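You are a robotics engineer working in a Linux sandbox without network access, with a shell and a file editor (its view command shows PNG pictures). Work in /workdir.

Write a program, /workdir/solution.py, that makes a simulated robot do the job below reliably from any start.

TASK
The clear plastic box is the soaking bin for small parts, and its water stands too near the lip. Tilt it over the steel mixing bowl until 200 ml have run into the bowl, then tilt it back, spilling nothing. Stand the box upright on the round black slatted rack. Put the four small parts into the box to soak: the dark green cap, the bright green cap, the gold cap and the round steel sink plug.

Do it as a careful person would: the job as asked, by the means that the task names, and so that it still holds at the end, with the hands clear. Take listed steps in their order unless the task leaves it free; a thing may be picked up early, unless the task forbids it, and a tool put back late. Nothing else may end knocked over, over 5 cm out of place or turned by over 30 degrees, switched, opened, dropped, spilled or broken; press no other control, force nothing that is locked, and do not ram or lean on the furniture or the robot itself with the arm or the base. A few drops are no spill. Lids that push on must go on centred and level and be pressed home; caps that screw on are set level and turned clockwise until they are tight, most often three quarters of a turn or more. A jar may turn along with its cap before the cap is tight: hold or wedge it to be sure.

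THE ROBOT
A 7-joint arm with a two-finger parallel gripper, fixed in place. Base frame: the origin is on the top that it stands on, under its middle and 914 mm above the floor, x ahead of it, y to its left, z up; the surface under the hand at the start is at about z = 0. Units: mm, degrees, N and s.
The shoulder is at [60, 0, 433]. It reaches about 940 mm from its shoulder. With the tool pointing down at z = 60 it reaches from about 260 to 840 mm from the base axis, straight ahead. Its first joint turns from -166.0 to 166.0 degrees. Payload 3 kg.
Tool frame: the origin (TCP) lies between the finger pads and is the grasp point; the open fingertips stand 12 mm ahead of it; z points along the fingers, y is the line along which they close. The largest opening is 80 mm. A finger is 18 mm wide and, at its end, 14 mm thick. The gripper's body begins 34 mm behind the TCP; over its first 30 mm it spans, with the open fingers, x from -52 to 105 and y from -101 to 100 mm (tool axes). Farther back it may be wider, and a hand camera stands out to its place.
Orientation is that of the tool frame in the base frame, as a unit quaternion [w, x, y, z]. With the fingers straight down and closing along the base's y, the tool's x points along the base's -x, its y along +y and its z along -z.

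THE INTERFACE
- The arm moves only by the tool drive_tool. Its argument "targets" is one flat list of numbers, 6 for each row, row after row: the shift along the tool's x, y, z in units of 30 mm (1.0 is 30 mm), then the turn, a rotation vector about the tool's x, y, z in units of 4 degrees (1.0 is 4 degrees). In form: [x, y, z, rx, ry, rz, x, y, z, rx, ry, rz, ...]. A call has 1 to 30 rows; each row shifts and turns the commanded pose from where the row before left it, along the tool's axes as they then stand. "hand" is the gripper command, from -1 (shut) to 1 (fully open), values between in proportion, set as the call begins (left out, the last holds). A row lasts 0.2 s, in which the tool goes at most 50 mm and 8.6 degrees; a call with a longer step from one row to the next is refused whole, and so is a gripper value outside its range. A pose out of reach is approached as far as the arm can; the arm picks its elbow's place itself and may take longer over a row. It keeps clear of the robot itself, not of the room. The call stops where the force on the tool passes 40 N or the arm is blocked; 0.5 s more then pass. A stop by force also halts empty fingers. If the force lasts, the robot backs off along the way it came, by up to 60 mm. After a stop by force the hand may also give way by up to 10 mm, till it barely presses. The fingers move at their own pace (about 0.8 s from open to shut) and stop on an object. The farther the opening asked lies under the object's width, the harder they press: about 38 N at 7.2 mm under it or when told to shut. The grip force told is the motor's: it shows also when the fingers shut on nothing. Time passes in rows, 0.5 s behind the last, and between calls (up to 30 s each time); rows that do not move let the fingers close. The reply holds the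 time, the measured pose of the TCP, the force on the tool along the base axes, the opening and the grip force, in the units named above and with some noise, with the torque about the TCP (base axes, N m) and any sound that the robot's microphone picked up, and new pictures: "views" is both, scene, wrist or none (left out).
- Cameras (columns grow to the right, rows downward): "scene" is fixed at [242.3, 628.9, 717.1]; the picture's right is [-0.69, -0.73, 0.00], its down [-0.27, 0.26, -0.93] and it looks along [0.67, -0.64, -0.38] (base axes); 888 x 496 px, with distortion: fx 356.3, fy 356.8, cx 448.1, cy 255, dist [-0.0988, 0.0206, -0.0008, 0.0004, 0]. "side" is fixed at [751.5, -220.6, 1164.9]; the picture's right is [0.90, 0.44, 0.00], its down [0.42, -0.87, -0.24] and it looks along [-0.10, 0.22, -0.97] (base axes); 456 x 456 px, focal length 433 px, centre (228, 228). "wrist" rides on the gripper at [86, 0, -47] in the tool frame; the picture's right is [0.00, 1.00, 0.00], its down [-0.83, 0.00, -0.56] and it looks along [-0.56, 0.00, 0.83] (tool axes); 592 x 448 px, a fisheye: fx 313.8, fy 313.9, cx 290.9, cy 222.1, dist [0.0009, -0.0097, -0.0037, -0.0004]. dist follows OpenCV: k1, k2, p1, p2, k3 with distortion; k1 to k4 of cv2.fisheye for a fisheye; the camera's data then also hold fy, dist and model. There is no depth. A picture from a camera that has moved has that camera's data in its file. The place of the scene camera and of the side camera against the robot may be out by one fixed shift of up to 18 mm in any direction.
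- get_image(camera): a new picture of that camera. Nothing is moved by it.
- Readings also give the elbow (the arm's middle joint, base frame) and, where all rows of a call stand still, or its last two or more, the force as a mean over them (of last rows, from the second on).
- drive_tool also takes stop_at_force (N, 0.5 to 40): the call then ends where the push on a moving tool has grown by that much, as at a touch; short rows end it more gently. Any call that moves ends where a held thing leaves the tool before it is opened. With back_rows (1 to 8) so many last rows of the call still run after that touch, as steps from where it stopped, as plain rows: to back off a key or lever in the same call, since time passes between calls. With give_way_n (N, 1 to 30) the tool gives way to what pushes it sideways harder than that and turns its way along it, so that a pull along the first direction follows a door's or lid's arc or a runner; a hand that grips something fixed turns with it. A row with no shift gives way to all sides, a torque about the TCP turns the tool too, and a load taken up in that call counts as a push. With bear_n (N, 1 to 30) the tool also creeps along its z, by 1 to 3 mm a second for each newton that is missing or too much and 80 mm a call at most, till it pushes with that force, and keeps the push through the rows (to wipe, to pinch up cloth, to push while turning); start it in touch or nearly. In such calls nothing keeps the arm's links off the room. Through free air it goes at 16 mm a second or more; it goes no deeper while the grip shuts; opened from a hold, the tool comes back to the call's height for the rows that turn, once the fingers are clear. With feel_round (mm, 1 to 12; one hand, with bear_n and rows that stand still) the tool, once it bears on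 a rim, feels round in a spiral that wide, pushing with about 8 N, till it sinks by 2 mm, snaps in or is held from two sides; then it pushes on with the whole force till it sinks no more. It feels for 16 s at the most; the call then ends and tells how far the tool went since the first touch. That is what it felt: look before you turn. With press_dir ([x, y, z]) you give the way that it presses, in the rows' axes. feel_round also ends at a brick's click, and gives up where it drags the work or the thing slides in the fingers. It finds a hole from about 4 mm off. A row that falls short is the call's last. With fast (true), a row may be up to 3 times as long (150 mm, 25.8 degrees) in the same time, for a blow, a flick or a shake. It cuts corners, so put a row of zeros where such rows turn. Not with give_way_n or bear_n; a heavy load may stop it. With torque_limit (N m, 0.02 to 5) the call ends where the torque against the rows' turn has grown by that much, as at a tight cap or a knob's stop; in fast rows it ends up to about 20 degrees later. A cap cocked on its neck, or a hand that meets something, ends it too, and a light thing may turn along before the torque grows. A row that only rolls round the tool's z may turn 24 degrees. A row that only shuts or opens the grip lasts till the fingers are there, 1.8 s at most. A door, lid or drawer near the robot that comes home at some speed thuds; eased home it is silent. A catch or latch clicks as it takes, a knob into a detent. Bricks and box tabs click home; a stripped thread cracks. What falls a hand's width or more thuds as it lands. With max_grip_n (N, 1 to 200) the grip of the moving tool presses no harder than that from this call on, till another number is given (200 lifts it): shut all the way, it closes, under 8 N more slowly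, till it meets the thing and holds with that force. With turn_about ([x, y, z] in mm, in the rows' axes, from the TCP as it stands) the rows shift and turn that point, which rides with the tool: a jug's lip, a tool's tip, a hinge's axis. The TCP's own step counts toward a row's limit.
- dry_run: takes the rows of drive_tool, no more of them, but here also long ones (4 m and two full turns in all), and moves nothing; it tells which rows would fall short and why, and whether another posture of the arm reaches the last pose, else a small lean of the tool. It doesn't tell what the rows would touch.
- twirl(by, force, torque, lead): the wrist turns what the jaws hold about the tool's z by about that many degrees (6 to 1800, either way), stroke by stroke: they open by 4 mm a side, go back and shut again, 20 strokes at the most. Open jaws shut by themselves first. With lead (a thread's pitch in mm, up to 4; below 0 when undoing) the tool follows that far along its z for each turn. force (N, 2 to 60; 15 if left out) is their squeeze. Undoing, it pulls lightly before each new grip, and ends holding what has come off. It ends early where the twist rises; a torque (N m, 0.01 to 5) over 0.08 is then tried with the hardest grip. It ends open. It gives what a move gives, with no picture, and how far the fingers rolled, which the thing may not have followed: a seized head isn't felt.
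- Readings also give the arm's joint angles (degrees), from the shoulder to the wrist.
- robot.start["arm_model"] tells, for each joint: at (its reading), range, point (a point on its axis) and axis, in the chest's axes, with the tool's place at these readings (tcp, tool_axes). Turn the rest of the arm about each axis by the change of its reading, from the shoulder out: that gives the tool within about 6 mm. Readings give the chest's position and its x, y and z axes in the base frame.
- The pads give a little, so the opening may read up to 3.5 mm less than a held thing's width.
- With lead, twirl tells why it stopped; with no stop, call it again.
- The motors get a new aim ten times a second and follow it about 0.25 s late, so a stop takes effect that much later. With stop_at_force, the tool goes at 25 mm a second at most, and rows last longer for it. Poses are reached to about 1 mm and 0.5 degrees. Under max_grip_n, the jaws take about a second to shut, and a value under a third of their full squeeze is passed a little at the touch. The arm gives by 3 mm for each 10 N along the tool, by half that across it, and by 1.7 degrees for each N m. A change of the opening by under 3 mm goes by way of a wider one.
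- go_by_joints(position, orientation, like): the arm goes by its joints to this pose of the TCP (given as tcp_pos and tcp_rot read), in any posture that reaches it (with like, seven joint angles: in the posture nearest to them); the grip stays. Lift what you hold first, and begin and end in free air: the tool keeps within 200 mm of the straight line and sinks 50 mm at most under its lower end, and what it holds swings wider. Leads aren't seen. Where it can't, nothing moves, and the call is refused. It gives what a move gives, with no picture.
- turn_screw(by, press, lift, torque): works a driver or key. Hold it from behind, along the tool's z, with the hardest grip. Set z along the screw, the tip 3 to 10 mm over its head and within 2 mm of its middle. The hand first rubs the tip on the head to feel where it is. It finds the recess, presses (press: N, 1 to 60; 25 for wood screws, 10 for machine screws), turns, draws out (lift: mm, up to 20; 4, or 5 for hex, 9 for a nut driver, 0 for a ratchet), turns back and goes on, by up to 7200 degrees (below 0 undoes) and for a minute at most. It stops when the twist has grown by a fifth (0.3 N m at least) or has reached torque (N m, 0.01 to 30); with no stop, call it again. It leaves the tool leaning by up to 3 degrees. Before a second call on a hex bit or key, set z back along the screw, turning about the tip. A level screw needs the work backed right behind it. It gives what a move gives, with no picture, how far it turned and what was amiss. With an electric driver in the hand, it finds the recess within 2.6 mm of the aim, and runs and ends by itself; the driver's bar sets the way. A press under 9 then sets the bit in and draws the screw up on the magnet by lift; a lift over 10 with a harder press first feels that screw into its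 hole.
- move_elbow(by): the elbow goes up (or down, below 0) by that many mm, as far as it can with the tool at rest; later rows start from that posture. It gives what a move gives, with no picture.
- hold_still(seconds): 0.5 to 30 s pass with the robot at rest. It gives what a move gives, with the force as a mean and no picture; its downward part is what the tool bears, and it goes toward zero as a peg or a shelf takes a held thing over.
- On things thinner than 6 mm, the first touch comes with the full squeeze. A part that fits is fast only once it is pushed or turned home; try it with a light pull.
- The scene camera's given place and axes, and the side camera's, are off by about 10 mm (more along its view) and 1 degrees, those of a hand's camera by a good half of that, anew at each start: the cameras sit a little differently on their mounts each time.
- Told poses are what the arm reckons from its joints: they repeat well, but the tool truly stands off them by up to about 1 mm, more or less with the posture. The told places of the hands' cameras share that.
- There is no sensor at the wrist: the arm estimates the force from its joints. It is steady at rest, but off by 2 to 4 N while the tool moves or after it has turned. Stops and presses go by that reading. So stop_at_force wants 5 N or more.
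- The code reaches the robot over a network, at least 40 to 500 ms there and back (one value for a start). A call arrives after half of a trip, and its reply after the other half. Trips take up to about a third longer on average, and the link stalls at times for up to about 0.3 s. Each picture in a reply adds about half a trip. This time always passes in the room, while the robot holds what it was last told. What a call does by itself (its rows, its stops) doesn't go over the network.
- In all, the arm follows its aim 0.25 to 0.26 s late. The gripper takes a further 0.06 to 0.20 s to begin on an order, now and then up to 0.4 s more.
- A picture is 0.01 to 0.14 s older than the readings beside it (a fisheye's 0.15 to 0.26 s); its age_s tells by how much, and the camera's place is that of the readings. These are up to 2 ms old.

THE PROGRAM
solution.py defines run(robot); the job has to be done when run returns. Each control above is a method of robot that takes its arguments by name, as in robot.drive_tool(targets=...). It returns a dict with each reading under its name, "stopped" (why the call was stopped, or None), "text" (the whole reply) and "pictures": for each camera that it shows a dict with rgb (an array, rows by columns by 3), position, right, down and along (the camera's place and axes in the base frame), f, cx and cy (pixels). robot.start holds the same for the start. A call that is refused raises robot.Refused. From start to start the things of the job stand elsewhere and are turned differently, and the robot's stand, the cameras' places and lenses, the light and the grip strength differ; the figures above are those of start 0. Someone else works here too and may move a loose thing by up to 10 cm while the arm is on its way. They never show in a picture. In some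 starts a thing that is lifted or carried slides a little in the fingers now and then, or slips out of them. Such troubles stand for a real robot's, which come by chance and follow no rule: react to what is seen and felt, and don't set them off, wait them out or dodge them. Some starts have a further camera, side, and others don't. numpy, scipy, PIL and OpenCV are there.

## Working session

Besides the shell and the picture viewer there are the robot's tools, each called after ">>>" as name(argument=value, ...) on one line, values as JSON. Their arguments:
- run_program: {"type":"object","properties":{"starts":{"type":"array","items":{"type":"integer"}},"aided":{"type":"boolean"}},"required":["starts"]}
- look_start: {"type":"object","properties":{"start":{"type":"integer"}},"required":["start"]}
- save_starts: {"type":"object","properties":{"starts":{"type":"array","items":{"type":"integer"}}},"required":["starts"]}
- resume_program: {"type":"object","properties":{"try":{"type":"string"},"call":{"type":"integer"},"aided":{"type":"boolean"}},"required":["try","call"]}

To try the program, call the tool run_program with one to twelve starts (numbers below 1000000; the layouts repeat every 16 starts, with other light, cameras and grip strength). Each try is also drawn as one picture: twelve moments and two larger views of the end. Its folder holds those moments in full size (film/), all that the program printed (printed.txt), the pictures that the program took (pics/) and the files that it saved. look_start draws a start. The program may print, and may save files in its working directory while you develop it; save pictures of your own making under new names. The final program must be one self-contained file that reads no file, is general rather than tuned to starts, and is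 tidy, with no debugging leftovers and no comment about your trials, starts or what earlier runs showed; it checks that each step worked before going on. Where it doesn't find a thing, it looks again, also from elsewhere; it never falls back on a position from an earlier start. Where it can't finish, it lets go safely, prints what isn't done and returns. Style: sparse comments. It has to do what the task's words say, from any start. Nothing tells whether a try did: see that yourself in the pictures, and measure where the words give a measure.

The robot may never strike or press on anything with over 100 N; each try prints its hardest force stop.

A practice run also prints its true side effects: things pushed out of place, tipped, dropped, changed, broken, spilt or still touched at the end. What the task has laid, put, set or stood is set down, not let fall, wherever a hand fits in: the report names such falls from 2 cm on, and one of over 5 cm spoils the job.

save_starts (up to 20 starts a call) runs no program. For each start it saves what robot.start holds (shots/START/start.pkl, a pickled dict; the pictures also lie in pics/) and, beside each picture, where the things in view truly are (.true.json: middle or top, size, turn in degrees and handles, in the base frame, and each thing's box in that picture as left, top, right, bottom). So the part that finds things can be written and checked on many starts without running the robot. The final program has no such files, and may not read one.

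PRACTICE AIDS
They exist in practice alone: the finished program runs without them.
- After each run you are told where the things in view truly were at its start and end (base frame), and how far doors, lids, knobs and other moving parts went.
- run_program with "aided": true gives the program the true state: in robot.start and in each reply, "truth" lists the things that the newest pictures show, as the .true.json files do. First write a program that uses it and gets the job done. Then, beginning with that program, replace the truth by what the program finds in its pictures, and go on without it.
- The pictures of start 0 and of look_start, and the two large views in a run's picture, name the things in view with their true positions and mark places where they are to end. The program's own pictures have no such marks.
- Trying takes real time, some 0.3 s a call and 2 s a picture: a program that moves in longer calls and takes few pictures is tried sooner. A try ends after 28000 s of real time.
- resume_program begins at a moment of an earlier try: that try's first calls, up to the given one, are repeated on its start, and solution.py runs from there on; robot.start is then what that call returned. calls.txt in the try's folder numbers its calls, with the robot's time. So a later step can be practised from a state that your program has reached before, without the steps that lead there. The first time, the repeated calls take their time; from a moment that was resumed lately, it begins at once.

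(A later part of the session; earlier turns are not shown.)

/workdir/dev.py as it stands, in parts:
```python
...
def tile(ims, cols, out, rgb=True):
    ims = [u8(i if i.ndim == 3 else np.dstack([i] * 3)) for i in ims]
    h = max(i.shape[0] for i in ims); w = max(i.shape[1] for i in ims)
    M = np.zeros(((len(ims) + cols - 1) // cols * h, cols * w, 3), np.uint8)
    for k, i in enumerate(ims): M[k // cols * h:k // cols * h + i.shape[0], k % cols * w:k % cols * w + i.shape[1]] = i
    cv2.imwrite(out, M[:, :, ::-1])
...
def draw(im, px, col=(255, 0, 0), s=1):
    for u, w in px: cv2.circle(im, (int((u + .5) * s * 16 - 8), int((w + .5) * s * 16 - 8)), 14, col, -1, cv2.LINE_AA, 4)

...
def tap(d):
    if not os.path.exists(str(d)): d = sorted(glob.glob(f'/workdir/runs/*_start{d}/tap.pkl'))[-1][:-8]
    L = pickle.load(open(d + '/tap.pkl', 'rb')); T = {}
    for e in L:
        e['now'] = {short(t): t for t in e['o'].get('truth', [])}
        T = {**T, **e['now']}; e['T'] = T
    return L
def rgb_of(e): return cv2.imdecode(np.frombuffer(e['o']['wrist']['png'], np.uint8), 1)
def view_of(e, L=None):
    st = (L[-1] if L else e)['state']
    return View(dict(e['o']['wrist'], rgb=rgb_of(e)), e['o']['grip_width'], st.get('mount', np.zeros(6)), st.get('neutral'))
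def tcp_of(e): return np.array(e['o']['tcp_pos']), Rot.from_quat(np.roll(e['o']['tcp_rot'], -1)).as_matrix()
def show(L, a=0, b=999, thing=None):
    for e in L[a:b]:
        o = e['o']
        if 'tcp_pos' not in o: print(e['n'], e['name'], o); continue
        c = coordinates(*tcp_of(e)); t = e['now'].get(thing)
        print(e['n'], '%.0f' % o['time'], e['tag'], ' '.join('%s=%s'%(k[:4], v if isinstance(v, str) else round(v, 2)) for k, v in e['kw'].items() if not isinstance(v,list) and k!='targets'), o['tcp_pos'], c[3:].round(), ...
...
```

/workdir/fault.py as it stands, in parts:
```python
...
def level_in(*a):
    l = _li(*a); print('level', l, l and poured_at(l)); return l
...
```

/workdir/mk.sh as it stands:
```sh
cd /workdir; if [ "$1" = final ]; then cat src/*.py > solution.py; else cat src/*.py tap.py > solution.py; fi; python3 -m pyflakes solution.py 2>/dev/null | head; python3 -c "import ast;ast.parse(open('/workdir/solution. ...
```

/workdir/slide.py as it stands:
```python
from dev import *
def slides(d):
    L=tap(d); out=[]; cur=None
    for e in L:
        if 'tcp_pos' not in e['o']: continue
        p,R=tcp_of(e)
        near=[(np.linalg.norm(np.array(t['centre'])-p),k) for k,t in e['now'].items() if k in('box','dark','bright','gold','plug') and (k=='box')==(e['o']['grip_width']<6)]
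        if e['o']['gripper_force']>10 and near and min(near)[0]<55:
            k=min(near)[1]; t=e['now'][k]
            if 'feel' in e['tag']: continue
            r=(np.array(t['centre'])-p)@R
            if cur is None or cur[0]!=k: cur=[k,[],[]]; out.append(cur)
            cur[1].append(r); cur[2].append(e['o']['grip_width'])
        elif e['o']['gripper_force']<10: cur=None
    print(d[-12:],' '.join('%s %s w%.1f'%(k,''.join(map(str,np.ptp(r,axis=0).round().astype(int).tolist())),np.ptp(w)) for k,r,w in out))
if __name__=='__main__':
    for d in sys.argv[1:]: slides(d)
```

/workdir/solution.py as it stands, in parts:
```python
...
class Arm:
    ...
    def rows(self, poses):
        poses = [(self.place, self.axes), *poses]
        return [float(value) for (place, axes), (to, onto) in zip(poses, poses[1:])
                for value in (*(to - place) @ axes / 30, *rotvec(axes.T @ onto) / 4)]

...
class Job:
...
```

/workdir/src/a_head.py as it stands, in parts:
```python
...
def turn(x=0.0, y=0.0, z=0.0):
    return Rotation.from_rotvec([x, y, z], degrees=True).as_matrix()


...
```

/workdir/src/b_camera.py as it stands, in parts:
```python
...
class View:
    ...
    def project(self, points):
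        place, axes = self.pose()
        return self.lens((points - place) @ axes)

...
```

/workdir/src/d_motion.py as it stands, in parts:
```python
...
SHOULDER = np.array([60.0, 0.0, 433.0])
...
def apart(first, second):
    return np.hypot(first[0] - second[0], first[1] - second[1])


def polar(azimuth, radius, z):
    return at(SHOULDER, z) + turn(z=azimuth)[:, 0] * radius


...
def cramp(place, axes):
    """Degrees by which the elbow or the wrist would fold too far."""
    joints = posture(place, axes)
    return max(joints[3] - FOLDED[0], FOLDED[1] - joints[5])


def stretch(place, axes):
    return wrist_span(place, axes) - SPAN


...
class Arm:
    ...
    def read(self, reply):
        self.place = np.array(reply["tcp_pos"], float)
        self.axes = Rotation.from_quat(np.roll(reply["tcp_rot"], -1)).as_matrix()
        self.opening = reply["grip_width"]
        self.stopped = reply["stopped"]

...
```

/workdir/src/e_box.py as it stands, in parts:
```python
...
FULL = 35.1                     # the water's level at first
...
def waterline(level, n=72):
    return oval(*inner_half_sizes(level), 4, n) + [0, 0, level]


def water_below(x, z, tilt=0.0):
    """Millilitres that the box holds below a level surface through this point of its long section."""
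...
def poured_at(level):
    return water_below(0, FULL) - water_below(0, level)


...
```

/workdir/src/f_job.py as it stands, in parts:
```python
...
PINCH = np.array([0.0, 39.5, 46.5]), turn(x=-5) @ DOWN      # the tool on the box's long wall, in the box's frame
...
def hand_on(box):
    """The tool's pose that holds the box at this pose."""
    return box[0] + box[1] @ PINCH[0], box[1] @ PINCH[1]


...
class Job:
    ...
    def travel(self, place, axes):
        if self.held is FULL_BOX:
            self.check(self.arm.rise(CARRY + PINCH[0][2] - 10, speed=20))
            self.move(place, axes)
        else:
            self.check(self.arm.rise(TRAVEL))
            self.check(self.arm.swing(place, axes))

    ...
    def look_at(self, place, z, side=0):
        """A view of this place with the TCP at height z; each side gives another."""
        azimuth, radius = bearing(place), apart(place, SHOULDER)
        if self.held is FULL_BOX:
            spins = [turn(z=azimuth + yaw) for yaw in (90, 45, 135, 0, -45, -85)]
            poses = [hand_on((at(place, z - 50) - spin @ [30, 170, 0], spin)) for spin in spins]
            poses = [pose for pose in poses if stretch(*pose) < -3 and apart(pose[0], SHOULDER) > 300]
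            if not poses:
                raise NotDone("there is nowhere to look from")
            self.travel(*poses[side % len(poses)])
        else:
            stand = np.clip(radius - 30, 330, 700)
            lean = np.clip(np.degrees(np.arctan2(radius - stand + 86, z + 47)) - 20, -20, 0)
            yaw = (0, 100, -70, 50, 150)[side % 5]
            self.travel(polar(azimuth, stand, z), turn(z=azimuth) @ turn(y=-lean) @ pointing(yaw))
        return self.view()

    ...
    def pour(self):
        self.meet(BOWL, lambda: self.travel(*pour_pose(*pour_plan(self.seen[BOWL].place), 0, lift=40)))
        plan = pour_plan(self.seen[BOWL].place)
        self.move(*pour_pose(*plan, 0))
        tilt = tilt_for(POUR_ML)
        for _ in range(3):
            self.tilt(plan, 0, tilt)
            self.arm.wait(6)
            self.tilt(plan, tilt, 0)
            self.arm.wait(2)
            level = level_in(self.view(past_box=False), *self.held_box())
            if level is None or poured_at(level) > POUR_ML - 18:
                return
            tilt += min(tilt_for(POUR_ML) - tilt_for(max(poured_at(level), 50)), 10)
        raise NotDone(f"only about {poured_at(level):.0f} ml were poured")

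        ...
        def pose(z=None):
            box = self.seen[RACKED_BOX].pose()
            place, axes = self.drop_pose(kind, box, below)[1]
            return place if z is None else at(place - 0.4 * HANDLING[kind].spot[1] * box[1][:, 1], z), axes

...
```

```bash
cd /workdir; python3 - <<'E'
from dev import *
print([(t,round(water_below(0,FULL)-water_below(-74.2,60.5,t))) for t in (30,34,37,40,42,44,47.6,51)], water_below(0,FULL))
ims=[]
for d in sorted(glob.glob('runs/0*/tap.pkl')):
    L=tap(d[:-8]); out=[]
    for i,e in enumerate(L):
        if 'wrist' in e['o'] and e['tag']=='pour' or e['tag']=='po/pour' and 'wrist' in e['o']:
            v=view_of(e,L); p,R=tcp_of(e); B=R@PINCH[1].T; o=p-B@PINCH[0]
            l=level_in(v,o,B); out.append((l and round(l,1), l and round(poured_at(l))))
            if '021' in d and '166' in d or '021' in d and '168' in d:
                im=cv2.resize(rgb_of(e),None,fx=2,fy=2,interpolation=cv2.INTER_CUBIC); draw(im,v.project(o+waterline(l-0.6,36)@B.T),s=2); ims.append(im[150:850,0:640])
    if out: print(d[5:-8],out, end='; ')
tile(ims,2,'v/m.png')
E
```

```text
[(30, 120), (34, 149), (37, 167), (40, 182), (42, 191), (44, 200), (47.6, 214), (51, 225)] 289.5897522034463
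008_start116 [(None, None), (None, None), (None, None), (None, None), (np.float64(15.0), 192)]; 010_start128 [(None, None), (None, None), (None, None), (np.float64(14.8), 194)]; 010_start129 [(None, None), (None, None), (None, None), (np.float64(14.4), 198)]; 010_start131 [(None, None), (None, None), (None, None), (np.float64(13.6), 205)]; 010_start133 [(None, None), (None, None), (None, None), (np.float64(14.6), 196)]; 010_start135 [(None, None), (None, None), (None, None), (np.float64(13.4), 207)]; 010_start137 [(None, None), (None, None), (None, None), (np.float64(14.6), 196)]; 010_start142 [(None, None), (None, None), (None, None), (np.float64(13.6), 205)]; 010_start143 [(None, None), (None, None), (None, None), (np.float64(14.8), 194)]; 012_start144 [(None, None), (None, None), (None, None), (np.float64(14.6), 196)]; 012_start145 [(np.float64(40.6), -56), (None, None), (None, None), (np.float64(15.0), 192)]; 012_start146 [(None, None), (None, None), (None, None), (np.float64(14.6), 196)]; 012_start147 [(None, None), (None, None), (None, None), (np.float64(15.0), 192)]; 012_start148 [(None, None), (None, None), (None, None), (np.float64(16.0), 183)]; 012_start149 [(None, None), (None, None), (None, None), (np.float64(16.2), 181)]; 012_start150 [(None, None), (None, None), (None, None), (np.float64(14.4), 198)]; 012_start151 [(None, None), (None, None), (None, None), (np.float64(15.0), 192)]; 012_start152 [(None, None), (None, None), (None, None), (np.float64(15.8), 185)]; 012_start153 [(None, None), (None, None), (None, None), (np.float64(14.6), 196)]; 012_start154 [(None, None), (None, None), (None, None), (np.float64(15.6), 187)]; 012_start155 [(None, None), (None, None), (None, None), (np.float64(14.2), 200)]; 019_start161 [(np.float64(14.0), 202)]; 019_start164 [(np.float64(14.0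), 202)]; 019_start166 [(np.float64(13.4), 207)]; 021_start166 [(np.float64(16.4), 180), (np.float64(11.8), 221)]; 021_start168 [(np.float64(18.4), 161), (np.float64(12.0), 220)]; 021_start173 [(np.float64(16.6), 178), (np.float64(11.8), 221)]; 
```

View /workdir/v/m.png

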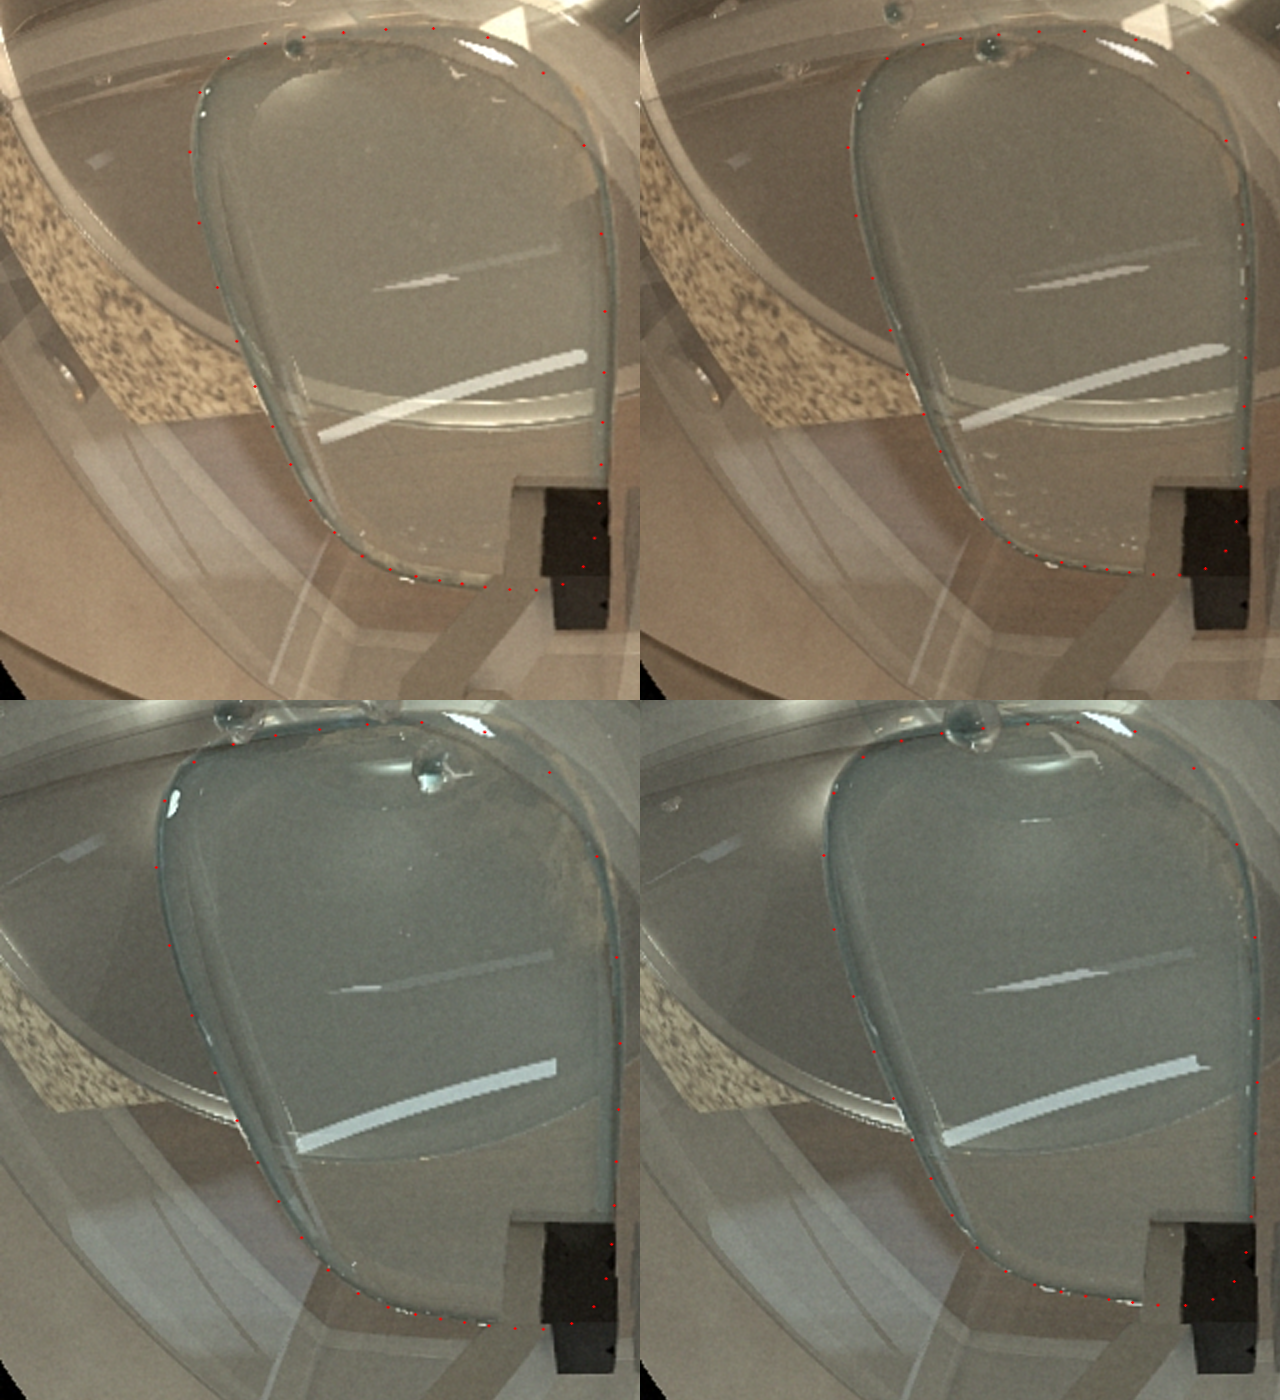

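```bash
cd /workdir; python3 - <<'E'
p='src/f_job.py'; s=open(p).read()
old=s[s.index("            spins = [turn(z=azimuth + yaw) for yaw in (90, 45"):s.index("            self.travel(*poses[side % len(poses)])")]
new='''            spins = [turn(z=azimuth + yaw) for yaw in (90, 45, 135, 0, -45, -85)]
            poses = [hand_on((polar(azimuth, distance, z - 50) - spin @ [30, 170, 0], spin))
                     for distance in (radius, np.clip(radius - 80, 350, 800)) for spin in spins]
            poses = [pose for pose in poses if stretch(*pose) < -3 and apart(pose[0], SHOULDER) > 300]
'''
s=s.replace(old,new).replace("POUR_ML - 18","POUR_ML - 25")
open(p,'w').write(s)
E
python3 - <<'E'
from dev import *
for z in (260,340):
  for radius in (100,200,300,500,700,850,950,1100):
    azimuth=0
    spins = [turn(z=azimuth + yaw) for yaw in (90, 45, 135, 0, -45, -85)]
    poses = [hand_on((polar(azimuth, distance, z - 50) - spin @ [30, 170, 0], spin)) for distance in (radius, np.clip(radius - 80, 350, 800)) for spin in spins]
    print(z,radius,[int(stretch(*pose) < -3 and apart(pose[0], SHOULDER) > 300) for pose in poses],[round(cramp(*p)) for p in poses if stretch(*p) < -3 and apart(p[0], SHOULDER) > 300 and cramp(*p)>0])
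E
sh mk.sh
```

```text
260 100 [0, 0, 0, 0, 0, 0, 1, 1, 1, 1, 0, 0] []
260 200 [1, 0, 1, 0, 0, 0, 1, 1, 1, 1, 0, 0] [1]
260 300 [1, 1, 1, 0, 0, 0, 1, 1, 1, 1, 0, 0] []
260 500 [1, 1, 1, 1, 1, 1, 1, 1, 1, 1, 1, 0] []
260 700 [0, 1, 0, 1, 1, 1, 1, 1, 1, 1, 1, 1] []
260 850 [0, 0, 0, 0, 1, 1, 0, 0, 0, 1, 1, 1] []
260 950 [0, 0, 0, 0, 0, 0, 0, 0, 0, 1, 1, 1] []
260 1100 [0, 0, 0, 0, 0, 0, 0, 0, 0, 1, 1, 1] []
340 100 [0, 0, 0, 0, 0, 0, 1, 1, 1, 1, 0, 0] []
340 200 [1, 0, 1, 0, 0, 0, 1, 1, 1, 1, 0, 0] []
340 300 [1, 1, 1, 0, 0, 0, 1, 1, 1, 1, 0, 0] []
340 500 [1, 1, 1, 1, 1, 1, 1, 1, 1, 1, 1, 0] []
340 700 [0, 1, 0, 1, 1, 1, 1, 1, 1, 1, 1, 1] []
340 850 [0, 0, 0, 0, 1, 1, 0, 0, 0, 1, 1, 1] []
340 950 [0, 0, 0, 0, 0, 0, 0, 0, 0, 1, 1, 1] []
340 1100 [0, 0, 0, 0, 0, 0, 0, 0, 0, 1, 1, 1] []
```

>>> run_program(starts=[176,177,178,179,180,181,182,183], aided=true)

```text
start 176: the program ran to its end; ended at 137 s after 40 calls; force stops 0; side effects: spilled 13 ml or g; food box was dropped, not set down; something was spilt; food box was let fall 11 cm into its place; picture: runs/022_start176/film.png
truly, at the start (base frame, mm): food box middle [666.0, -204.0, 30.0], turned 171.0 degrees; steel mixing bowl middle [967.0, -53.0, 63.0], turned -94.0 degrees; trivet middle [360.0, -136.0, 9.0], turned 15.0 degrees; green bottle cap middle [720.0, 0.0, 8.0], turned 180.0 degrees; plug middle [614.0, -22.0, 14.0], turned 32.0 degrees; lid middle [500.0, 10.0, 10.0], turned 180.0 degrees; lid middle [400.0, 20.0, 9.0], turned 180.0 degrees; kataifi pastry strip middle [520.0, -592.0, 126.0]; kataifi pastry strip middle [521.0, -589.0, 114.0]; kataifi pastry strip middle [566.0, -593.0, 128.0]; kataifi pastry strip middle [562.0, -601.0, 117.0]
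truly, at the end (base frame, mm): food box middle [409.0, -151.0, 48.0], turned -170.0 degrees; steel mixing bowl middle [965.0, -52.0, 63.0], turned -94.0 degrees; trivet middle [360.0, -136.0, 9.0], turned 15.0 degrees; green bottle cap middle [720.0, 0.0, 8.0], turned 180.0 degrees; plug middle [614.0, -22.0, 14.0], turned 32.0 degrees; lid middle [500.0, 10.0, 10.0], turned 180.0 degrees; lid middle [400.0, 20.0, 9.0], turned 180.0 degrees; white enamel bowl middle [125.0, -265.0, 39.0], turned 180.0 degrees
Not done: standing the box on the rack and filling it, as the box slipped out of the fingers.

start 177: the program ran to its end; ended at 337 s after 134 calls; force stops 0; side effects: none; picture: runs/022_start177/film.png
truly, at the start (base frame, mm): food box middle [488.0, 259.0, 30.0], turned -49.0 degrees; steel mixing bowl middle [735.0, 576.0, 63.0], turned -128.0 degrees; trivet middle [341.0, 119.0, 9.0], turned -145.0 degrees; green bottle cap middle [474.0, 474.0, 8.0], turned -135.0 degrees; plug middle [544.0, 422.0, 14.0], turned -153.0 degrees; lid middle [311.0, 325.0, 10.0], turned -135.0 degrees; lid middle [233.0, 262.0, 9.0], turned -135.0 degrees
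truly, at the end (base frame, mm): food box middle [340.0, 119.0, 48.0], turned -142.0 degrees; steel mixing bowl middle [735.0, 576.0, 63.0], turned -128.0 degrees; trivet middle [341.0, 119.0, 9.0], turned -145.0 degrees; green bottle cap middle [305.0, 90.0, 30.0], turned 155.0 degrees; plug middle [363.0, 136.0, 36.0], turned -96.0 degrees; lid middle [314.0, 118.0, 32.0], turned -69.0 degrees; lid middle [334.0, 92.0, 38.0], turned 133.0 degrees; white enamel bowl middle [240.0, -134.0, 39.0], turned -135.0 degrees; butcher block board middle [711.0, -18.0, 19.0], turned -135.0 degrees

start 178: the program ran to its end; ended at 332 s after 143 calls; force stops 0; side effects: none; picture: runs/022_start178/film.png
truly, at the start (base frame, mm): food box middle [537.0, 324.0, 30.0], turned 20.0 degrees; steel mixing bowl middle [665.0, 644.0, 63.0], turned -14.0 degrees; trivet middle [320.0, 160.0, 9.0], turned 39.0 degrees; green bottle cap middle [509.0, 509.0, 8.0], turned -135.0 degrees; plug middle [304.0, 453.0, 14.0], turned 46.0 degrees; lid middle [346.0, 361.0, 10.0], turned -135.0 degrees; lid middle [269.0, 297.0, 9.0], turned -135.0 degrees
truly, at the end (base frame, mm): food box middle [320.0, 158.0, 48.0], turned -148.0 degrees; steel mixing bowl middle [665.0, 644.0, 63.0], turned -14.0 degrees; trivet middle [320.0, 160.0, 9.0], turned 39.0 degrees; green bottle cap middle [357.0, 182.0, 30.0], turned -151.0 degrees; plug middle [295.0, 142.0, 39.0], turned 93.0 degrees; lid middle [344.0, 153.0, 32.0], turned -110.0 degrees; lid middle [328.0, 182.0, 31.0], turned 37.0 degrees; white enamel bowl middle [276.0, -99.0, 39.0], turned -135.0 degrees; lemon middle [127.0, -212.0, 29.0], turned -105.0 degrees

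start 179: the program ran to its end; ended at 293 s after 132 calls; force stops 0; side effects: none; picture: runs/022_start179/film.png
truly, at the start (base frame, mm): food box middle [551.0, 289.0, 30.0], turned 25.0 degrees; steel mixing bowl middle [639.0, 624.0, 63.0], turned 45.0 degrees; trivet middle [347.0, 149.0, 9.0], turned 37.0 degrees; green bottle cap middle [509.0, 509.0, 8.0], turned -135.0 degrees; plug middle [357.0, 466.0, 14.0], turned 78.0 degrees; lid middle [346.0, 361.0, 10.0], turned -135.0 degrees; lid middle [269.0, 297.0, 9.0], turned -135.0 degrees
truly, at the end (base frame, mm): food box middle [346.0, 149.0, 48.0], turned 57.0 degrees; steel mixing bowl middle [639.0, 624.0, 63.0], turned 45.0 degrees; trivet middle [347.0, 149.0, 9.0], turned 37.0 degrees; green bottle cap middle [318.0, 104.0, 30.0], turned -125.0 degrees; plug middle [362.0, 174.0, 36.0], turned 138.0 degrees; lid middle [322.0, 143.0, 32.0], turned -39.0 degrees; lid middle [348.0, 119.0, 31.0], turned -133.0 degrees; white enamel bowl middle [276.0, -99.0, 39.0], turned -135.0 degrees

start 180: the program ran to its end; ended at 341 s after 133 calls; force stops 0; side effects: none; picture: runs/022_start180/film.png
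truly, at the start (base frame, mm): food box middle [607.0, -184.0, 30.0], turned -98.0 degrees; steel mixing bowl middle [878.0, -116.0, 63.0], turned -89.0 degrees; trivet middle [356.0, -157.0, 9.0], turned -89.0 degrees; green bottle cap middle [620.0, 0.0, 8.0], turned 180.0 degrees; plug middle [362.0, 101.0, 14.0], turned -12.0 degrees; lid middle [400.0, 10.0, 10.0], turned 180.0 degrees; lid middle [300.0, 20.0, 9.0], turned 180.0 degrees
truly, at the end (base frame, mm): food box middle [356.0, -158.0, 48.0], turned -179.0 degrees; steel mixing bowl middle [878.0, -116.0, 63.0], turned -89.0 degrees; trivet middle [356.0, -157.0, 9.0], turned -89.0 degrees; green bottle cap middle [312.0, -158.0, 30.0], turned 153.0 degrees; plug middle [387.0, -157.0, 40.0], turned 31.0 degrees; lid middle [336.0, -141.0, 32.0], turned -16.0 degrees; lid middle [336.0, -176.0, 38.0], turned 79.0 degrees; butcher block board middle [440.0, -515.0, 19.0], turned 180.0 degrees; white enamel bowl middle [25.0, -265.0, 39.0], turned 180.0 degrees; kataifi pastry strip middle [420.0, -592.0, 126.0]; kataifi pastry strip middle [421.0, -589.0, 114.0]

start 181: the program ran to its end; ended at 356 s after 134 calls; force stops 0; side effects: none; picture: runs/022_start181/film.png
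truly, at the start (base frame, mm): food box middle [731.0, -173.0, 30.0], turned 92.0 degrees; steel mixing bowl middle [972.0, -28.0, 63.0], turned -30.0 degrees; trivet middle [413.0, -112.0, 9.0], turned 180.0 degrees; green bottle cap middle [770.0, 0.0, 8.0], turned 180.0 degrees; plug middle [514.0, 95.0, 14.0], turned -33.0 degrees; lid middle [550.0, 10.0, 10.0], turned 180.0 degrees; lid middle [450.0, 20.0, 9.0], turned 180.0 degrees
truly, at the end (base frame, mm): food box middle [413.0, -111.0, 48.0], turned -2.0 degrees; steel mixing bowl middle [972.0, -28.0, 63.0], turned -30.0 degrees; trivet middle [413.0, -112.0, 9.0], turned 180.0 degrees; green bottle cap middle [361.0, -109.0, 30.0], turned 178.0 degrees; plug middle [442.0, -112.0, 36.0], turned 15.0 degrees; lid middle [394.0, -93.0, 32.0], turned 10.0 degrees; lid middle [390.0, -126.0, 31.0], turned -11.0 degrees; white enamel bowl middle [175.0, -265.0, 39.0], turned 180.0 degrees

start 182: the program ran to its end; ended at 320 s after 133 calls; force stops 0; side effects: none; picture: runs/022_start182/film.png
truly, at the start (base frame, mm): food box middle [630.0, -128.0, 30.0], turned -48.0 degrees; steel mixing bowl middle [884.0, -95.0, 63.0], turned -5.0 degrees; trivet middle [310.0, -170.0, 9.0], turned 88.0 degrees; green bottle cap middle [620.0, 0.0, 8.0], turned -180.0 degrees; plug middle [484.0, 77.0, 14.0], turned 27.0 degrees; lid middle [400.0, 10.0, 10.0], turned -180.0 degrees; lid middle [300.0, 20.0, 9.0], turned -180.0 degrees
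truly, at the end (base frame, mm): food box middle [311.0, -169.0, 48.0], turned 41.0 degrees; steel mixing bowl middle [884.0, -95.0, 63.0], turned -5.0 degrees; trivet middle [310.0, -170.0, 9.0], turned 88.0 degrees; green bottle cap middle [348.0, -146.0, 30.0], turned -167.0 degrees; plug middle [288.0, -188.0, 36.0], turned 117.0 degrees; lid middle [332.0, -174.0, 38.0], turned -66.0 degrees; lid middle [315.0, -144.0, 31.0], turned 171.0 degrees; white enamel bowl middle [25.0, -265.0, 39.0], turned -180.0 degrees; butcher block board middle [440.0, -515.0, 19.0], turned 180.0 degrees; kataifi pastry strip middle [421.0, -592.0, 126.0]; peeled shrimp middle [41.0, -487.0, 13.0]; peeled shrimp middle [6.0, -468.0, 19.0]

start 183: the program ran to its end; ended at 306 s after 136 calls; force stops 0; side effects: none; picture: runs/022_start183/film.png
truly, at the start (base frame, mm): food box middle [742.0, -203.0, 30.0], turned -180.0 degrees; steel mixing bowl middle [970.0, -100.0, 63.0], turned 180.0 degrees; trivet middle [266.0, -52.0, 9.0], turned -13.0 degrees; green bottle cap middle [770.0, 0.0, 8.0], turned 180.0 degrees; plug middle [606.0, 91.0, 14.0], turned -80.0 degrees; lid middle [550.0, 10.0, 10.0], turned 180.0 degrees; lid middle [450.0, 20.0, 9.0], turned 180.0 degrees
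truly, at the end (base frame, mm): food box middle [283.0, -56.0, 48.0], turned 62.0 degrees; steel mixing bowl middle [970.0, -100.0, 63.0], turned 180.0 degrees; trivet middle [266.0, -52.0, 9.0], turned -13.0 degrees; green bottle cap middle [302.0, -15.0, 30.0], turned -101.0 degrees; plug middle [270.0, -82.0, 36.0], turned 42.0 degrees; lid middle [309.0, -44.0, 32.0], turned 122.0 degrees; lid middle [279.0, -28.0, 38.0], turned 156.0 degrees; white enamel bowl middle [175.0, -265.0, 39.0], turned 180.0 degrees; lemon middle [-10.0, -240.0, 29.0], turned -150.0 degrees; peeled shrimp middle [125.0, -448.0, 13.0]
```

```bash
cd /workdir; python3 - <<'E'
from dev import *
L=tap(176)
show(L,20,45,'box')
for e in L[20:]:
    t=e['now'].get('box')
    if t:
        p,R=tcp_of(e); B=R@PINCH[1].T
        print(e['n'],((np.array(t['centre'])-p)@B).round(1),'tilt',t['tilt'],'hand tilt %.1f'%np.degrees(np.arccos(B[2,2])),e['o']['gripper_force'],e['o']['wrist_force'],e['now'].get('bowl',{}).get('centre'), e['o'].get('joint angles'))
print(L[-1]['o']['text']); print(L[-2]['o']['text'])
E
```

```text
20 59 take_box/close_in/move/go hand=-0.1 [672.2, -162.3, 85.5] [ 6. -5. -0.] w 35.6 F 1.2  ([666.0, -204.0, 30.0], 171.0, 0, [0.0, 61.0])
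21 60 take_box/close_in/confirm view=wrist [672.1, -162.8, 85.3] [ 6. -5. -0.] w 35.6 F 1.3  ([666.0, -204.0, 30.0], 171.0, 0, [0.0, 61.0])
22 62 take_box/close_in/move/go  [672.3, -162.9, 81.8] [ 6. -5. -0.] w 35.6 F 0.2  ([666.0, -204.0, 30.0], 171.0, 0, [0.0, 61.0])
23 65 take_box/close_in/feel/go stop=8.0 [672.1, -166.0, 46.8] [ 6. -5. -0.] w 35.6 F 1.8  ([666.0, -204.0, 30.0], 171.0, 0, [0.0, 61.0])
24 67 take_box/grip hand=-1.0 [672.1, -165.9, 46.9] [ 6. -5. -0.] w 3.0 F 2.6  ([666.0, -204.0, 30.0], 171.0, 0, [0.0, 61.0])
25 70 take_box/move/go  [672.1, -164.8, 196.5] [ 6. -5. -0.] w 8.2 F -1.4  ([667.0, -196.0, 152.0], 171.0, 18, [109.0, 195.0])
26 75 pour/meet/travel/move/go  [867.9, 52.3, 225.9] [73. -2. -5.] w 8.2 F -2.5  ([899.0, 44.0, 182.0], -103.0, 18, [139.0, 225.0])
27 76 pour/meet/confirm view=wrist [867.8, 52.3, 226.3] [73. -2. -5.] w 8.2 F -3.4  ([899.0, 44.0, 182.0], -103.0, 18, [139.0, 225.0])
28 78 pour/move/go  [867.6, 57.3, 187.3] [73. -1. -5.] w 7.9 F 0.0  ([902.0, 50.0, 145.0], -102.0, 14, [104.0, 187.0])
29 81 pour/tilt  [868.0, 57.9, 204.9] [72. 13. -9.] w 7.9 F -1.3  ([904.0, 61.0, 165.0], -103.0, 21, [104.0, 225.0])
30 86 pour/tilt  [866.8, 56.6, 211.8] [ 72.  21. -12.] w 7.9 F 0.0  ([905.0, 66.0, 174.0], -103.0, 28, [103.0, 244.0])
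31 90 pour/tilt  [865.7, 52.7, 218.2] [ 72.  29. -14.] w 7.6 F -1.4  ([906.0, 66.0, 184.0], -103.0, 34, [107.0, 260.0])
32 96 pour/tilt  [864.6, 45.2, 224.3] [ 72.  40. -18.] w 7.3 F -1.6  ([909.0, 61.0, 198.0], -103.0, 45, [117.0, 279.0])
33 103 pour/wait seco=6 [864.6, 45.3, 224.3] [ 72.  40. -18.] w 6.9 F -1.0  ([910.0, 61.0, 198.0], -103.0, 45, [117.0, 279.0])
34 109 pour/tilt  [867.6, 57.1, 189.3] [73. -1. -5.] w 6.9 F 5.5  ([909.0, 48.0, 155.0], -103.0, 1, [123.0, 187.0])
35 111 pour/wait seco=2 [867.5, 57.2, 189.1] [73. -1. -5.] w 6.9 F 5.5  ([908.0, 48.0, 155.0], -103.0, 1, [123.0, 187.0])
36 112 pour view=wrist [867.5, 57.2, 189.1] [73. -1. -5.] w 6.9 F 5.4  ([908.0, 48.0, 155.0], -103.0, 1, [123.0, 187.0])
37 118 stand_box/find/look_at/travel/move/go  [465.9, -216.9, 256.1] [93.  0. -5.] w 6.6 F 1.3  ([504.0, -235.0, 217.0], -115.0, 1, [185.0, 248.0])
38 119 stand_box/find/look_at view=wrist [466.2, -216.6, 256.1] [93.  0. -5.] w 6.6 F 1.1  ([505.0, -234.0, 217.0], -115.0, 1, [185.0, 248.0])
39 135 stand_box/meet/hover_over_rack/travel/move/go  [390.6, -120.1, 194.4] [28. -4. -2.] w 0.0 F 2.5 15: the held thing left the tool; t ([409.0, -151.0, 48.0], -170.0, 0, [18.0, 79.0])
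40 137 give_back/rise/go  [391.3, -120.6, 225.2] [28. -4. -2.] w 0.0 F -0.5  ([409.0, -151.0, 48.0], -170.0, 0, [18.0, 79.0])
20 [  0.7 -42.1 -55.6] tilt 0 hand tilt 0.3 0.0 [0.0, 3.0, 1.2] [967.0, -53.0, 63.0] [-10.5, 47.1, -3.8, 104.1, -4.7, 28.9, 0.2]
21 [  0.6 -41.7 -55.3] tilt 0 hand tilt 0.1 0.0 [0.4, 3.4, 1.3] [967.0, -53.0, 63.0] [-10.7, 47.0, -3.8, 104.2, -4.7, 28.7, 0.1]
22 [  0.4 -41.6 -51.8] tilt 0 hand tilt 0.1 0.1 [-1.3, 2.0, 0.2] [967.0, -53.0, 63.0] [-10.7, 47.5, -3.8, 103.9, -4.6, 28.5, 0.1]
23 [  0.1 -38.5 -16.8] tilt 0 hand tilt 0.1 0.1 [3.8, -2.5, 1.8] [967.0, -53.0, 63.0] [-11.0, 52.5, -3.7, 101.2, -4.6, 26.2, 0.0]
24 [  0.1 -38.6 -16.8] tilt 0 hand tilt 0.2 37.9 [1.6, -2.4, 2.6] [967.0, -53.0, 63.0] [-11.1, 52.5, -3.6, 101.2, -4.5, 26.2, -0.1]
25 [  0.1 -31.8 -44.4] tilt 18 hand tilt 0.3 38.0 [2.3, -1.6, -1.4] [967.0, -53.0, 63.0] [-10.6, 33.2, -3.9, 108.5, -4.3, 38.2, -1.3]
26 [ -0.8 -32.  -44. ] tilt 18 hand tilt 0.4 37.9 [2.0, -0.9, -2.5] [967.0, -53.0, 63.0] [-3.2, 64.0, 14.4, 50.1, -16.6, 62.6, -67.0]
27 [ -0.7 -32.1 -44.4] tilt 18 hand tilt 0.3 38.4 [1.0, -0.5, -3.4] [967.0, -53.0, 63.0] [-3.2, 63.9, 14.4, 50.3, -16.6, 62.5, -66.9]
28 [  0.3 -35.  -42.4] tilt 14 hand tilt 0.2 38.0 [3.5, 1.1, 0.0] [966.0, -42.0, 69.0] [-2.6, 67.9, 14.2, 48.7, -16.7, 60.0, -67.2]
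29 [  0.7 -34.3 -41.5] tilt 21 hand tilt 14.8 38.2 [2.8, -0.6, -1.3] [966.0, -54.0, 63.0] [-11.1, 63.8, 22.7, 58.3, -8.5, 52.0, -73.3]
30 [  1.1 -35.3 -41.6] tilt 28 hand tilt 23.5 38.2 [3.7, -1.8, 0.0] [964.0, -55.0, 63.0] [-16.4, 63.5, 28.3, 61.5, -3.6, 49.3, -78.9]
31 [  0.8 -36.4 -40.5] tilt 34 hand tilt 31.8 38.0 [4.1, 0.2, -1.4] [963.0, -56.0, 63.0] [-21.6, 64.0, 33.8, 64.5, 1.3, 47.0, -84.0]
32 [  0.  -39.5 -36.8] tilt 45 hand tilt 43.8 37.7 [2.7, -2.0, -1.6] [963.0, -56.0, 63.0] [-28.8, 66.9, 41.9, 66.8, 7.8, 45.4, -92.3]
33 [  0.1 -40.5 -36.9] tilt 45 hand tilt 43.8 38.3 [3.0, -3.0, -1.0] [963.0, -56.0, 63.0] [-28.8, 66.9, 41.9, 66.9, 7.8, 45.4, -92.3]
34 [  0.1 -42.2 -34.6] tilt 1 hand tilt 0.4 37.9 [2.1, -0.6, 5.5] [963.0, -56.0, 63.0] [-2.6, 67.4, 13.9, 49.4, -16.3, 59.6, -67.3]
35 [ -0.2 -41.4 -34.2] tilt 1 hand tilt 0.2 38.1 [2.1, 0.0, 5.5] [963.0, -56.0, 63.0] [-2.6, 67.4, 13.9, 49.4, -16.3, 59.7, -67.3]
36 [ -0.2 -41.4 -34.2] tilt 1 hand tilt 0.2 37.5 [2.2, 0.4, 5.4] [963.0, -56.0, 63.0] [-2.6, 67.4, 13.9, 49.4, -16.3, 59.7, -67.3]
37 [ -0.4 -42.4 -38.8] tilt 1 hand tilt 0.4 38.3 [1.7, -1.9, 1.3] [965.0, -52.0, 63.0] [-41.7, 1.8, 13.4, 148.2, -0.7, 25.5, -93.1]
38 [  0.5 -42.8 -38.8] tilt 1 hand tilt 0.5 38.5 [0.6, -2.3, 1.1] [965.0, -52.0, 63.0] [-41.7, 1.8, 13.4, 148.2, -0.7, 25.5, -93.1]
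39 [  14.4  -35.6 -145.8] tilt 0 hand tilt 1.0 29.5 [1.9, -0.5, 2.5] [965.0, -52.0, 63.0] [-36.9, -0.2, 15.4, 165.3, -15.2, 13.5, -14.6]
40 [  13.5  -35.2 -176.7] tilt 0 hand tilt 0.9 29.3 [3.3, -1.5, -0.5] [965.0, -52.0, 63.0] [-33.9, -7.6, 15.0, 165.9, -5.1, 19.7, -22.1]
time: 136.9
tcp_pos: [391.3, -120.6, 225.2]
tcp_rot: [0.002, -0.069, 0.997, -0.036]
wrist_force: [3.3, -1.5, -0.5]
ft_torque: [0.13, 0.5, -0.27]
grip_width: 0.0
gripper_force: 29.3
joint angles: [-33.9, -7.6, 15.0, 165.9, -5.1, 19.7, -22.1]
elbow: [103.0, -2.9, 757.1]
joints allow a turn about the tool's z of: [190.0, -190.0]
chest position: [0.1, -0.1, 432.8]
chest axes: [[1.0, 0.0, 0.0], [0.0, 1.0, 0.0], [0.0, 0.0, 1.0]]
time: 135.2
tcp_pos: [390.6, -120.1, 194.4]
tcp_rot: [0.001, -0.068, 0.997, -0.035]
wrist_force: [1.9, -0.5, 2.5]
ft_torque: [0.05, 0.33, -0.15]
grip_width: 0.0
gripper_force: 29.5
joint angles: [-36.9, -0.2, 15.4, 165.3, -15.2, 13.5, -14.6]
elbow: [136.0, -29.9, 749.0]
joints allow a turn about the tool's z of: [130.0, -190.0]
chest position: [0.1, -0.1, 432.8]
chest axes: [[1.0, 0.0, 0.0], [0.0, 1.0, 0.0], [0.0, 0.0, 1.0]]
heard: thud
stopped in row 15: the held thing left the tool; the commanded pose is now the measured one
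```

View /workdir/runs/022_start176/film.png

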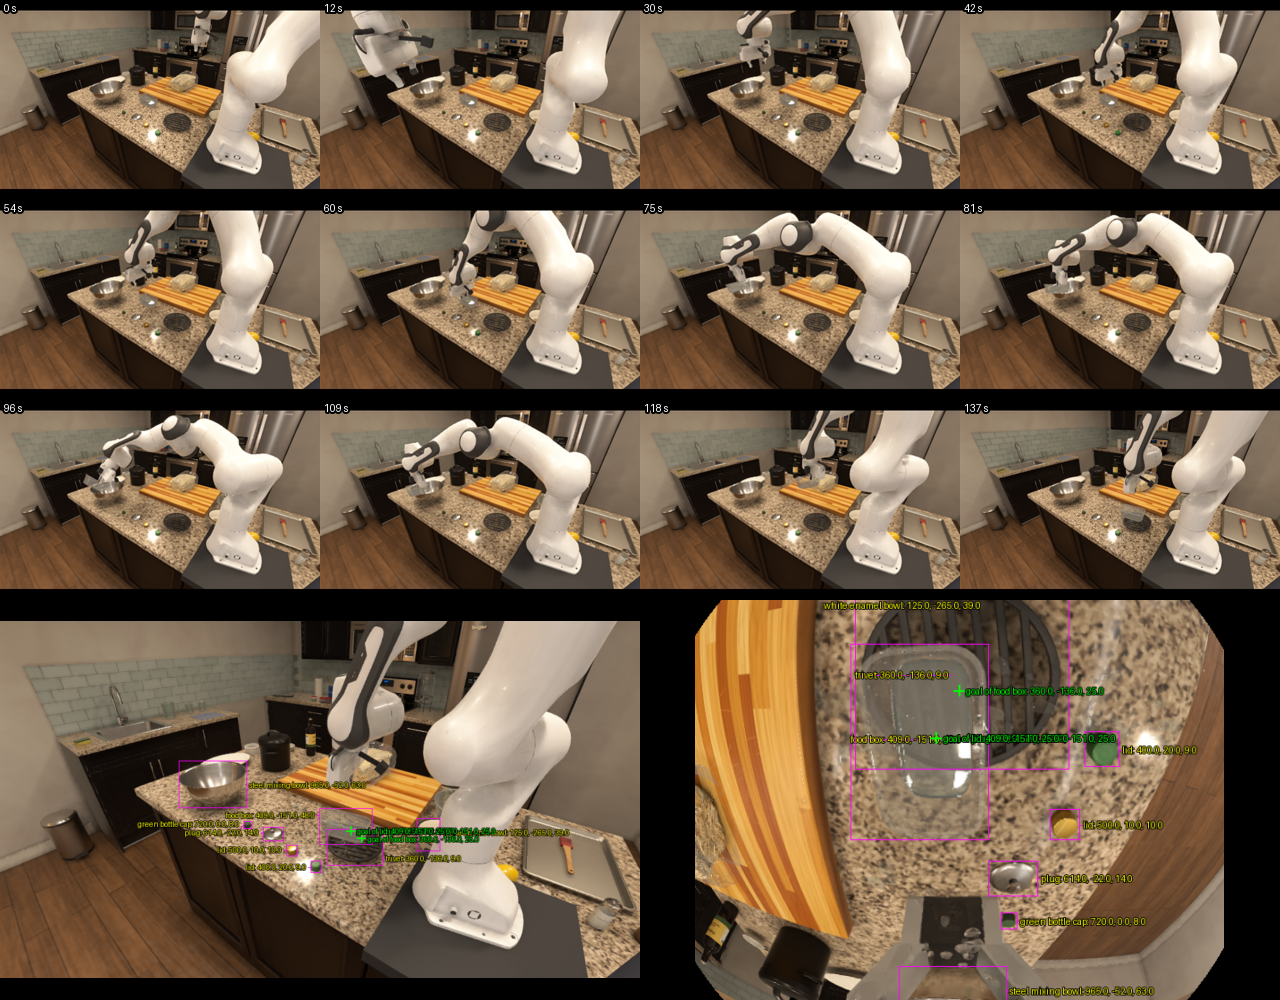

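```bash
cd /workdir; cat > probe.py <<'E'

def run(robot):
    job = Job(robot); arm = job.arm
    def rep(o):
        t = [t for t in o['truth'] if t['name'] == 'food box']
        B = arm.axes @ PINCH[1].T
        print('%.1f' % o['time'], 'z', arm.place[2], 'w', o['grip_width'], 'G', o['gripper_force'], 'Fz', o['wrist_force'][2], t and (((np.array(t[0]['centre']) - arm.place) @ B).round().tolist(), t[0]['tilt'], t[0]['foot_top_z']), o['stopped'] or '')
    for k in range(16):
        o = robot.drive_tool(targets=arm.rows([(arm.place + [0, 0, 10], arm.axes)])); arm.read(o); rep(o)
    for k in range(6):
        o = robot.hold_still(seconds=8); arm.read(o); rep(o)
    robot.drive_tool(targets=[0] * 6, views='wrist')
E
cat src/*.py probe.py > solution.py; python3 ana.py q runs/022_start17[789] runs/022_start18*; python3 slide.py runs/022*
```

```text
== s/022_start177 calls 135
  z [56, 42, 40, 32] box-rack [-1.  0.] err [-0. -1.  0.] 0 [([-45, -1, 12], 0), ([-21, -18, 20], 31), ([-21, 15, 14], 0), ([29, -1, 18], 0)]
== s/022_start178 calls 144
  82 in/meet/travel/swing bright SLID [ 2.  2. -1.] [268, 296, 159]->[331, 178, 164] tilt 0
  121 soak/pick/move/go STOP z=173 9: the held thing left the too
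  137 soak/put_in/feel/go STOP z=52 17: the force on the tool chan
  z [57, 43, 40, 34] box-rack [ 0. -2.] err [0. 0. 0.] 0 [([-44, -1, 12], 0), ([-20, -16, 13], 0), ([-18, 17, 14], 0), ([30, 0, 21], 0)]
== s/022_start179 calls 133
  z [55, 42, 41, 32] box-rack [-1.  0.] err [-0.  0.  0.] 0 [([-53, -1, 12], 0), ([-24, -18, 13], 0), ([-18, 17, 14], 0), ([30, 0, 18], 0)]
== s/022_start180 calls 134
  107 soak/put_in/feel/go STOP z=60 16: the force on the tool chan
  127 soak/put_in/feel/go STOP z=52 17: the force on the tool chan
  z [56, 43, 42, 34] box-rack [ 0. -1.] err [-1.  0.  0.] -1 [([-44, 1, 12], 0), ([-20, -18, 20], 32), ([-20, 17, 14], 0), ([31, 0, 22], 0)]
== s/022_start181 calls 135
  123 soak/pick/move/go plug moved [513, 96, 14]->[514, 96, 161] tilt 0
  127 soak/put_in/move/go plug SLID [-0.  0.  4.] [442, -113, 161]->[442, -113, 99] tilt 0
  128 soak/put_in/feel/go STOP z=54 17: the force on the tool chan
  z [55, 43, 40, 36] box-rack [0. 1.] err [-1.  1.  0.] 0 [([-52, 0, 12], 0), ([-22, -16, 13], 0), ([-20, 17, 14], 0), ([29, 0, 18], 0)]
== s/022_start182 calls 134
  123 in/meet/travel/swing plug SLID [ 2.  2. -1.] [484, 78, 163]->[288, -188, 163] tilt 4
  127 soak/put_in/feel/go gold moved [334, -171, 39]->[332, -174, 38] tilt 89
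  z [56, 42, 40, 33] box-rack [1. 1.] err [0. 2. 0.] 0 [([-43, 7, 12], 0), ([-19, -16, 13], 0), ([-13, 18, 20], 89), ([30, -1, 18], 0)]
== s/022_start183 calls 137
  88 soak/put_in/feel/go STOP z=61 15: the force on the tool chan
  100 ick/close_in/move/go plug moved [606, 91, 14]->[553, 83, 14] tilt 0
  110 soak/put_in/feel/go STOP z=60 16: the force on the tool chan
  z [56, 43, 42, 36] box-rack [17. -4.] err [0. 1. 0.] 1 [([-45, -2, 12], 0), ([-23, -17, 20], 35), ([-23, 17, 14], 0), ([29, 1, 18], 0)]
022_start176 box 000 w0.0
022_start177 box 111 w0.1 dark 111 w0.0 bright 100 w0.0 gold 100 w0.0 plug 111 w0.0
022_start178 box 221 w0.3 dark 111 w0.0 bright 221 w0.0 gold 111 w0.0 plug 000 w0.0 plug 111 w0.0
022_start179 box 111 w0.2 dark 111 w0.0 bright 111 w0.0 gold 101 w0.0 plug 111 w0.0
022_start180 box 111 w0.1 dark 001 w0.0 bright 111 w0.0 gold 111 w0.0 plug 011 w0.0
022_start181 box 111 w0.0 dark 111 w0.0 bright 110 w0.0 gold 012 w0.3 plug 017 w0.2
022_start182 box 321 w0.3 dark 111 w0.0 bright 111 w0.0 gold 111 w0.0 plug 221 w0.0
022_start183 box 111 w0.0 dark 111 w0.0 bright 101 w0.0 gold 110 w0.3 plug 101 w0.0
```

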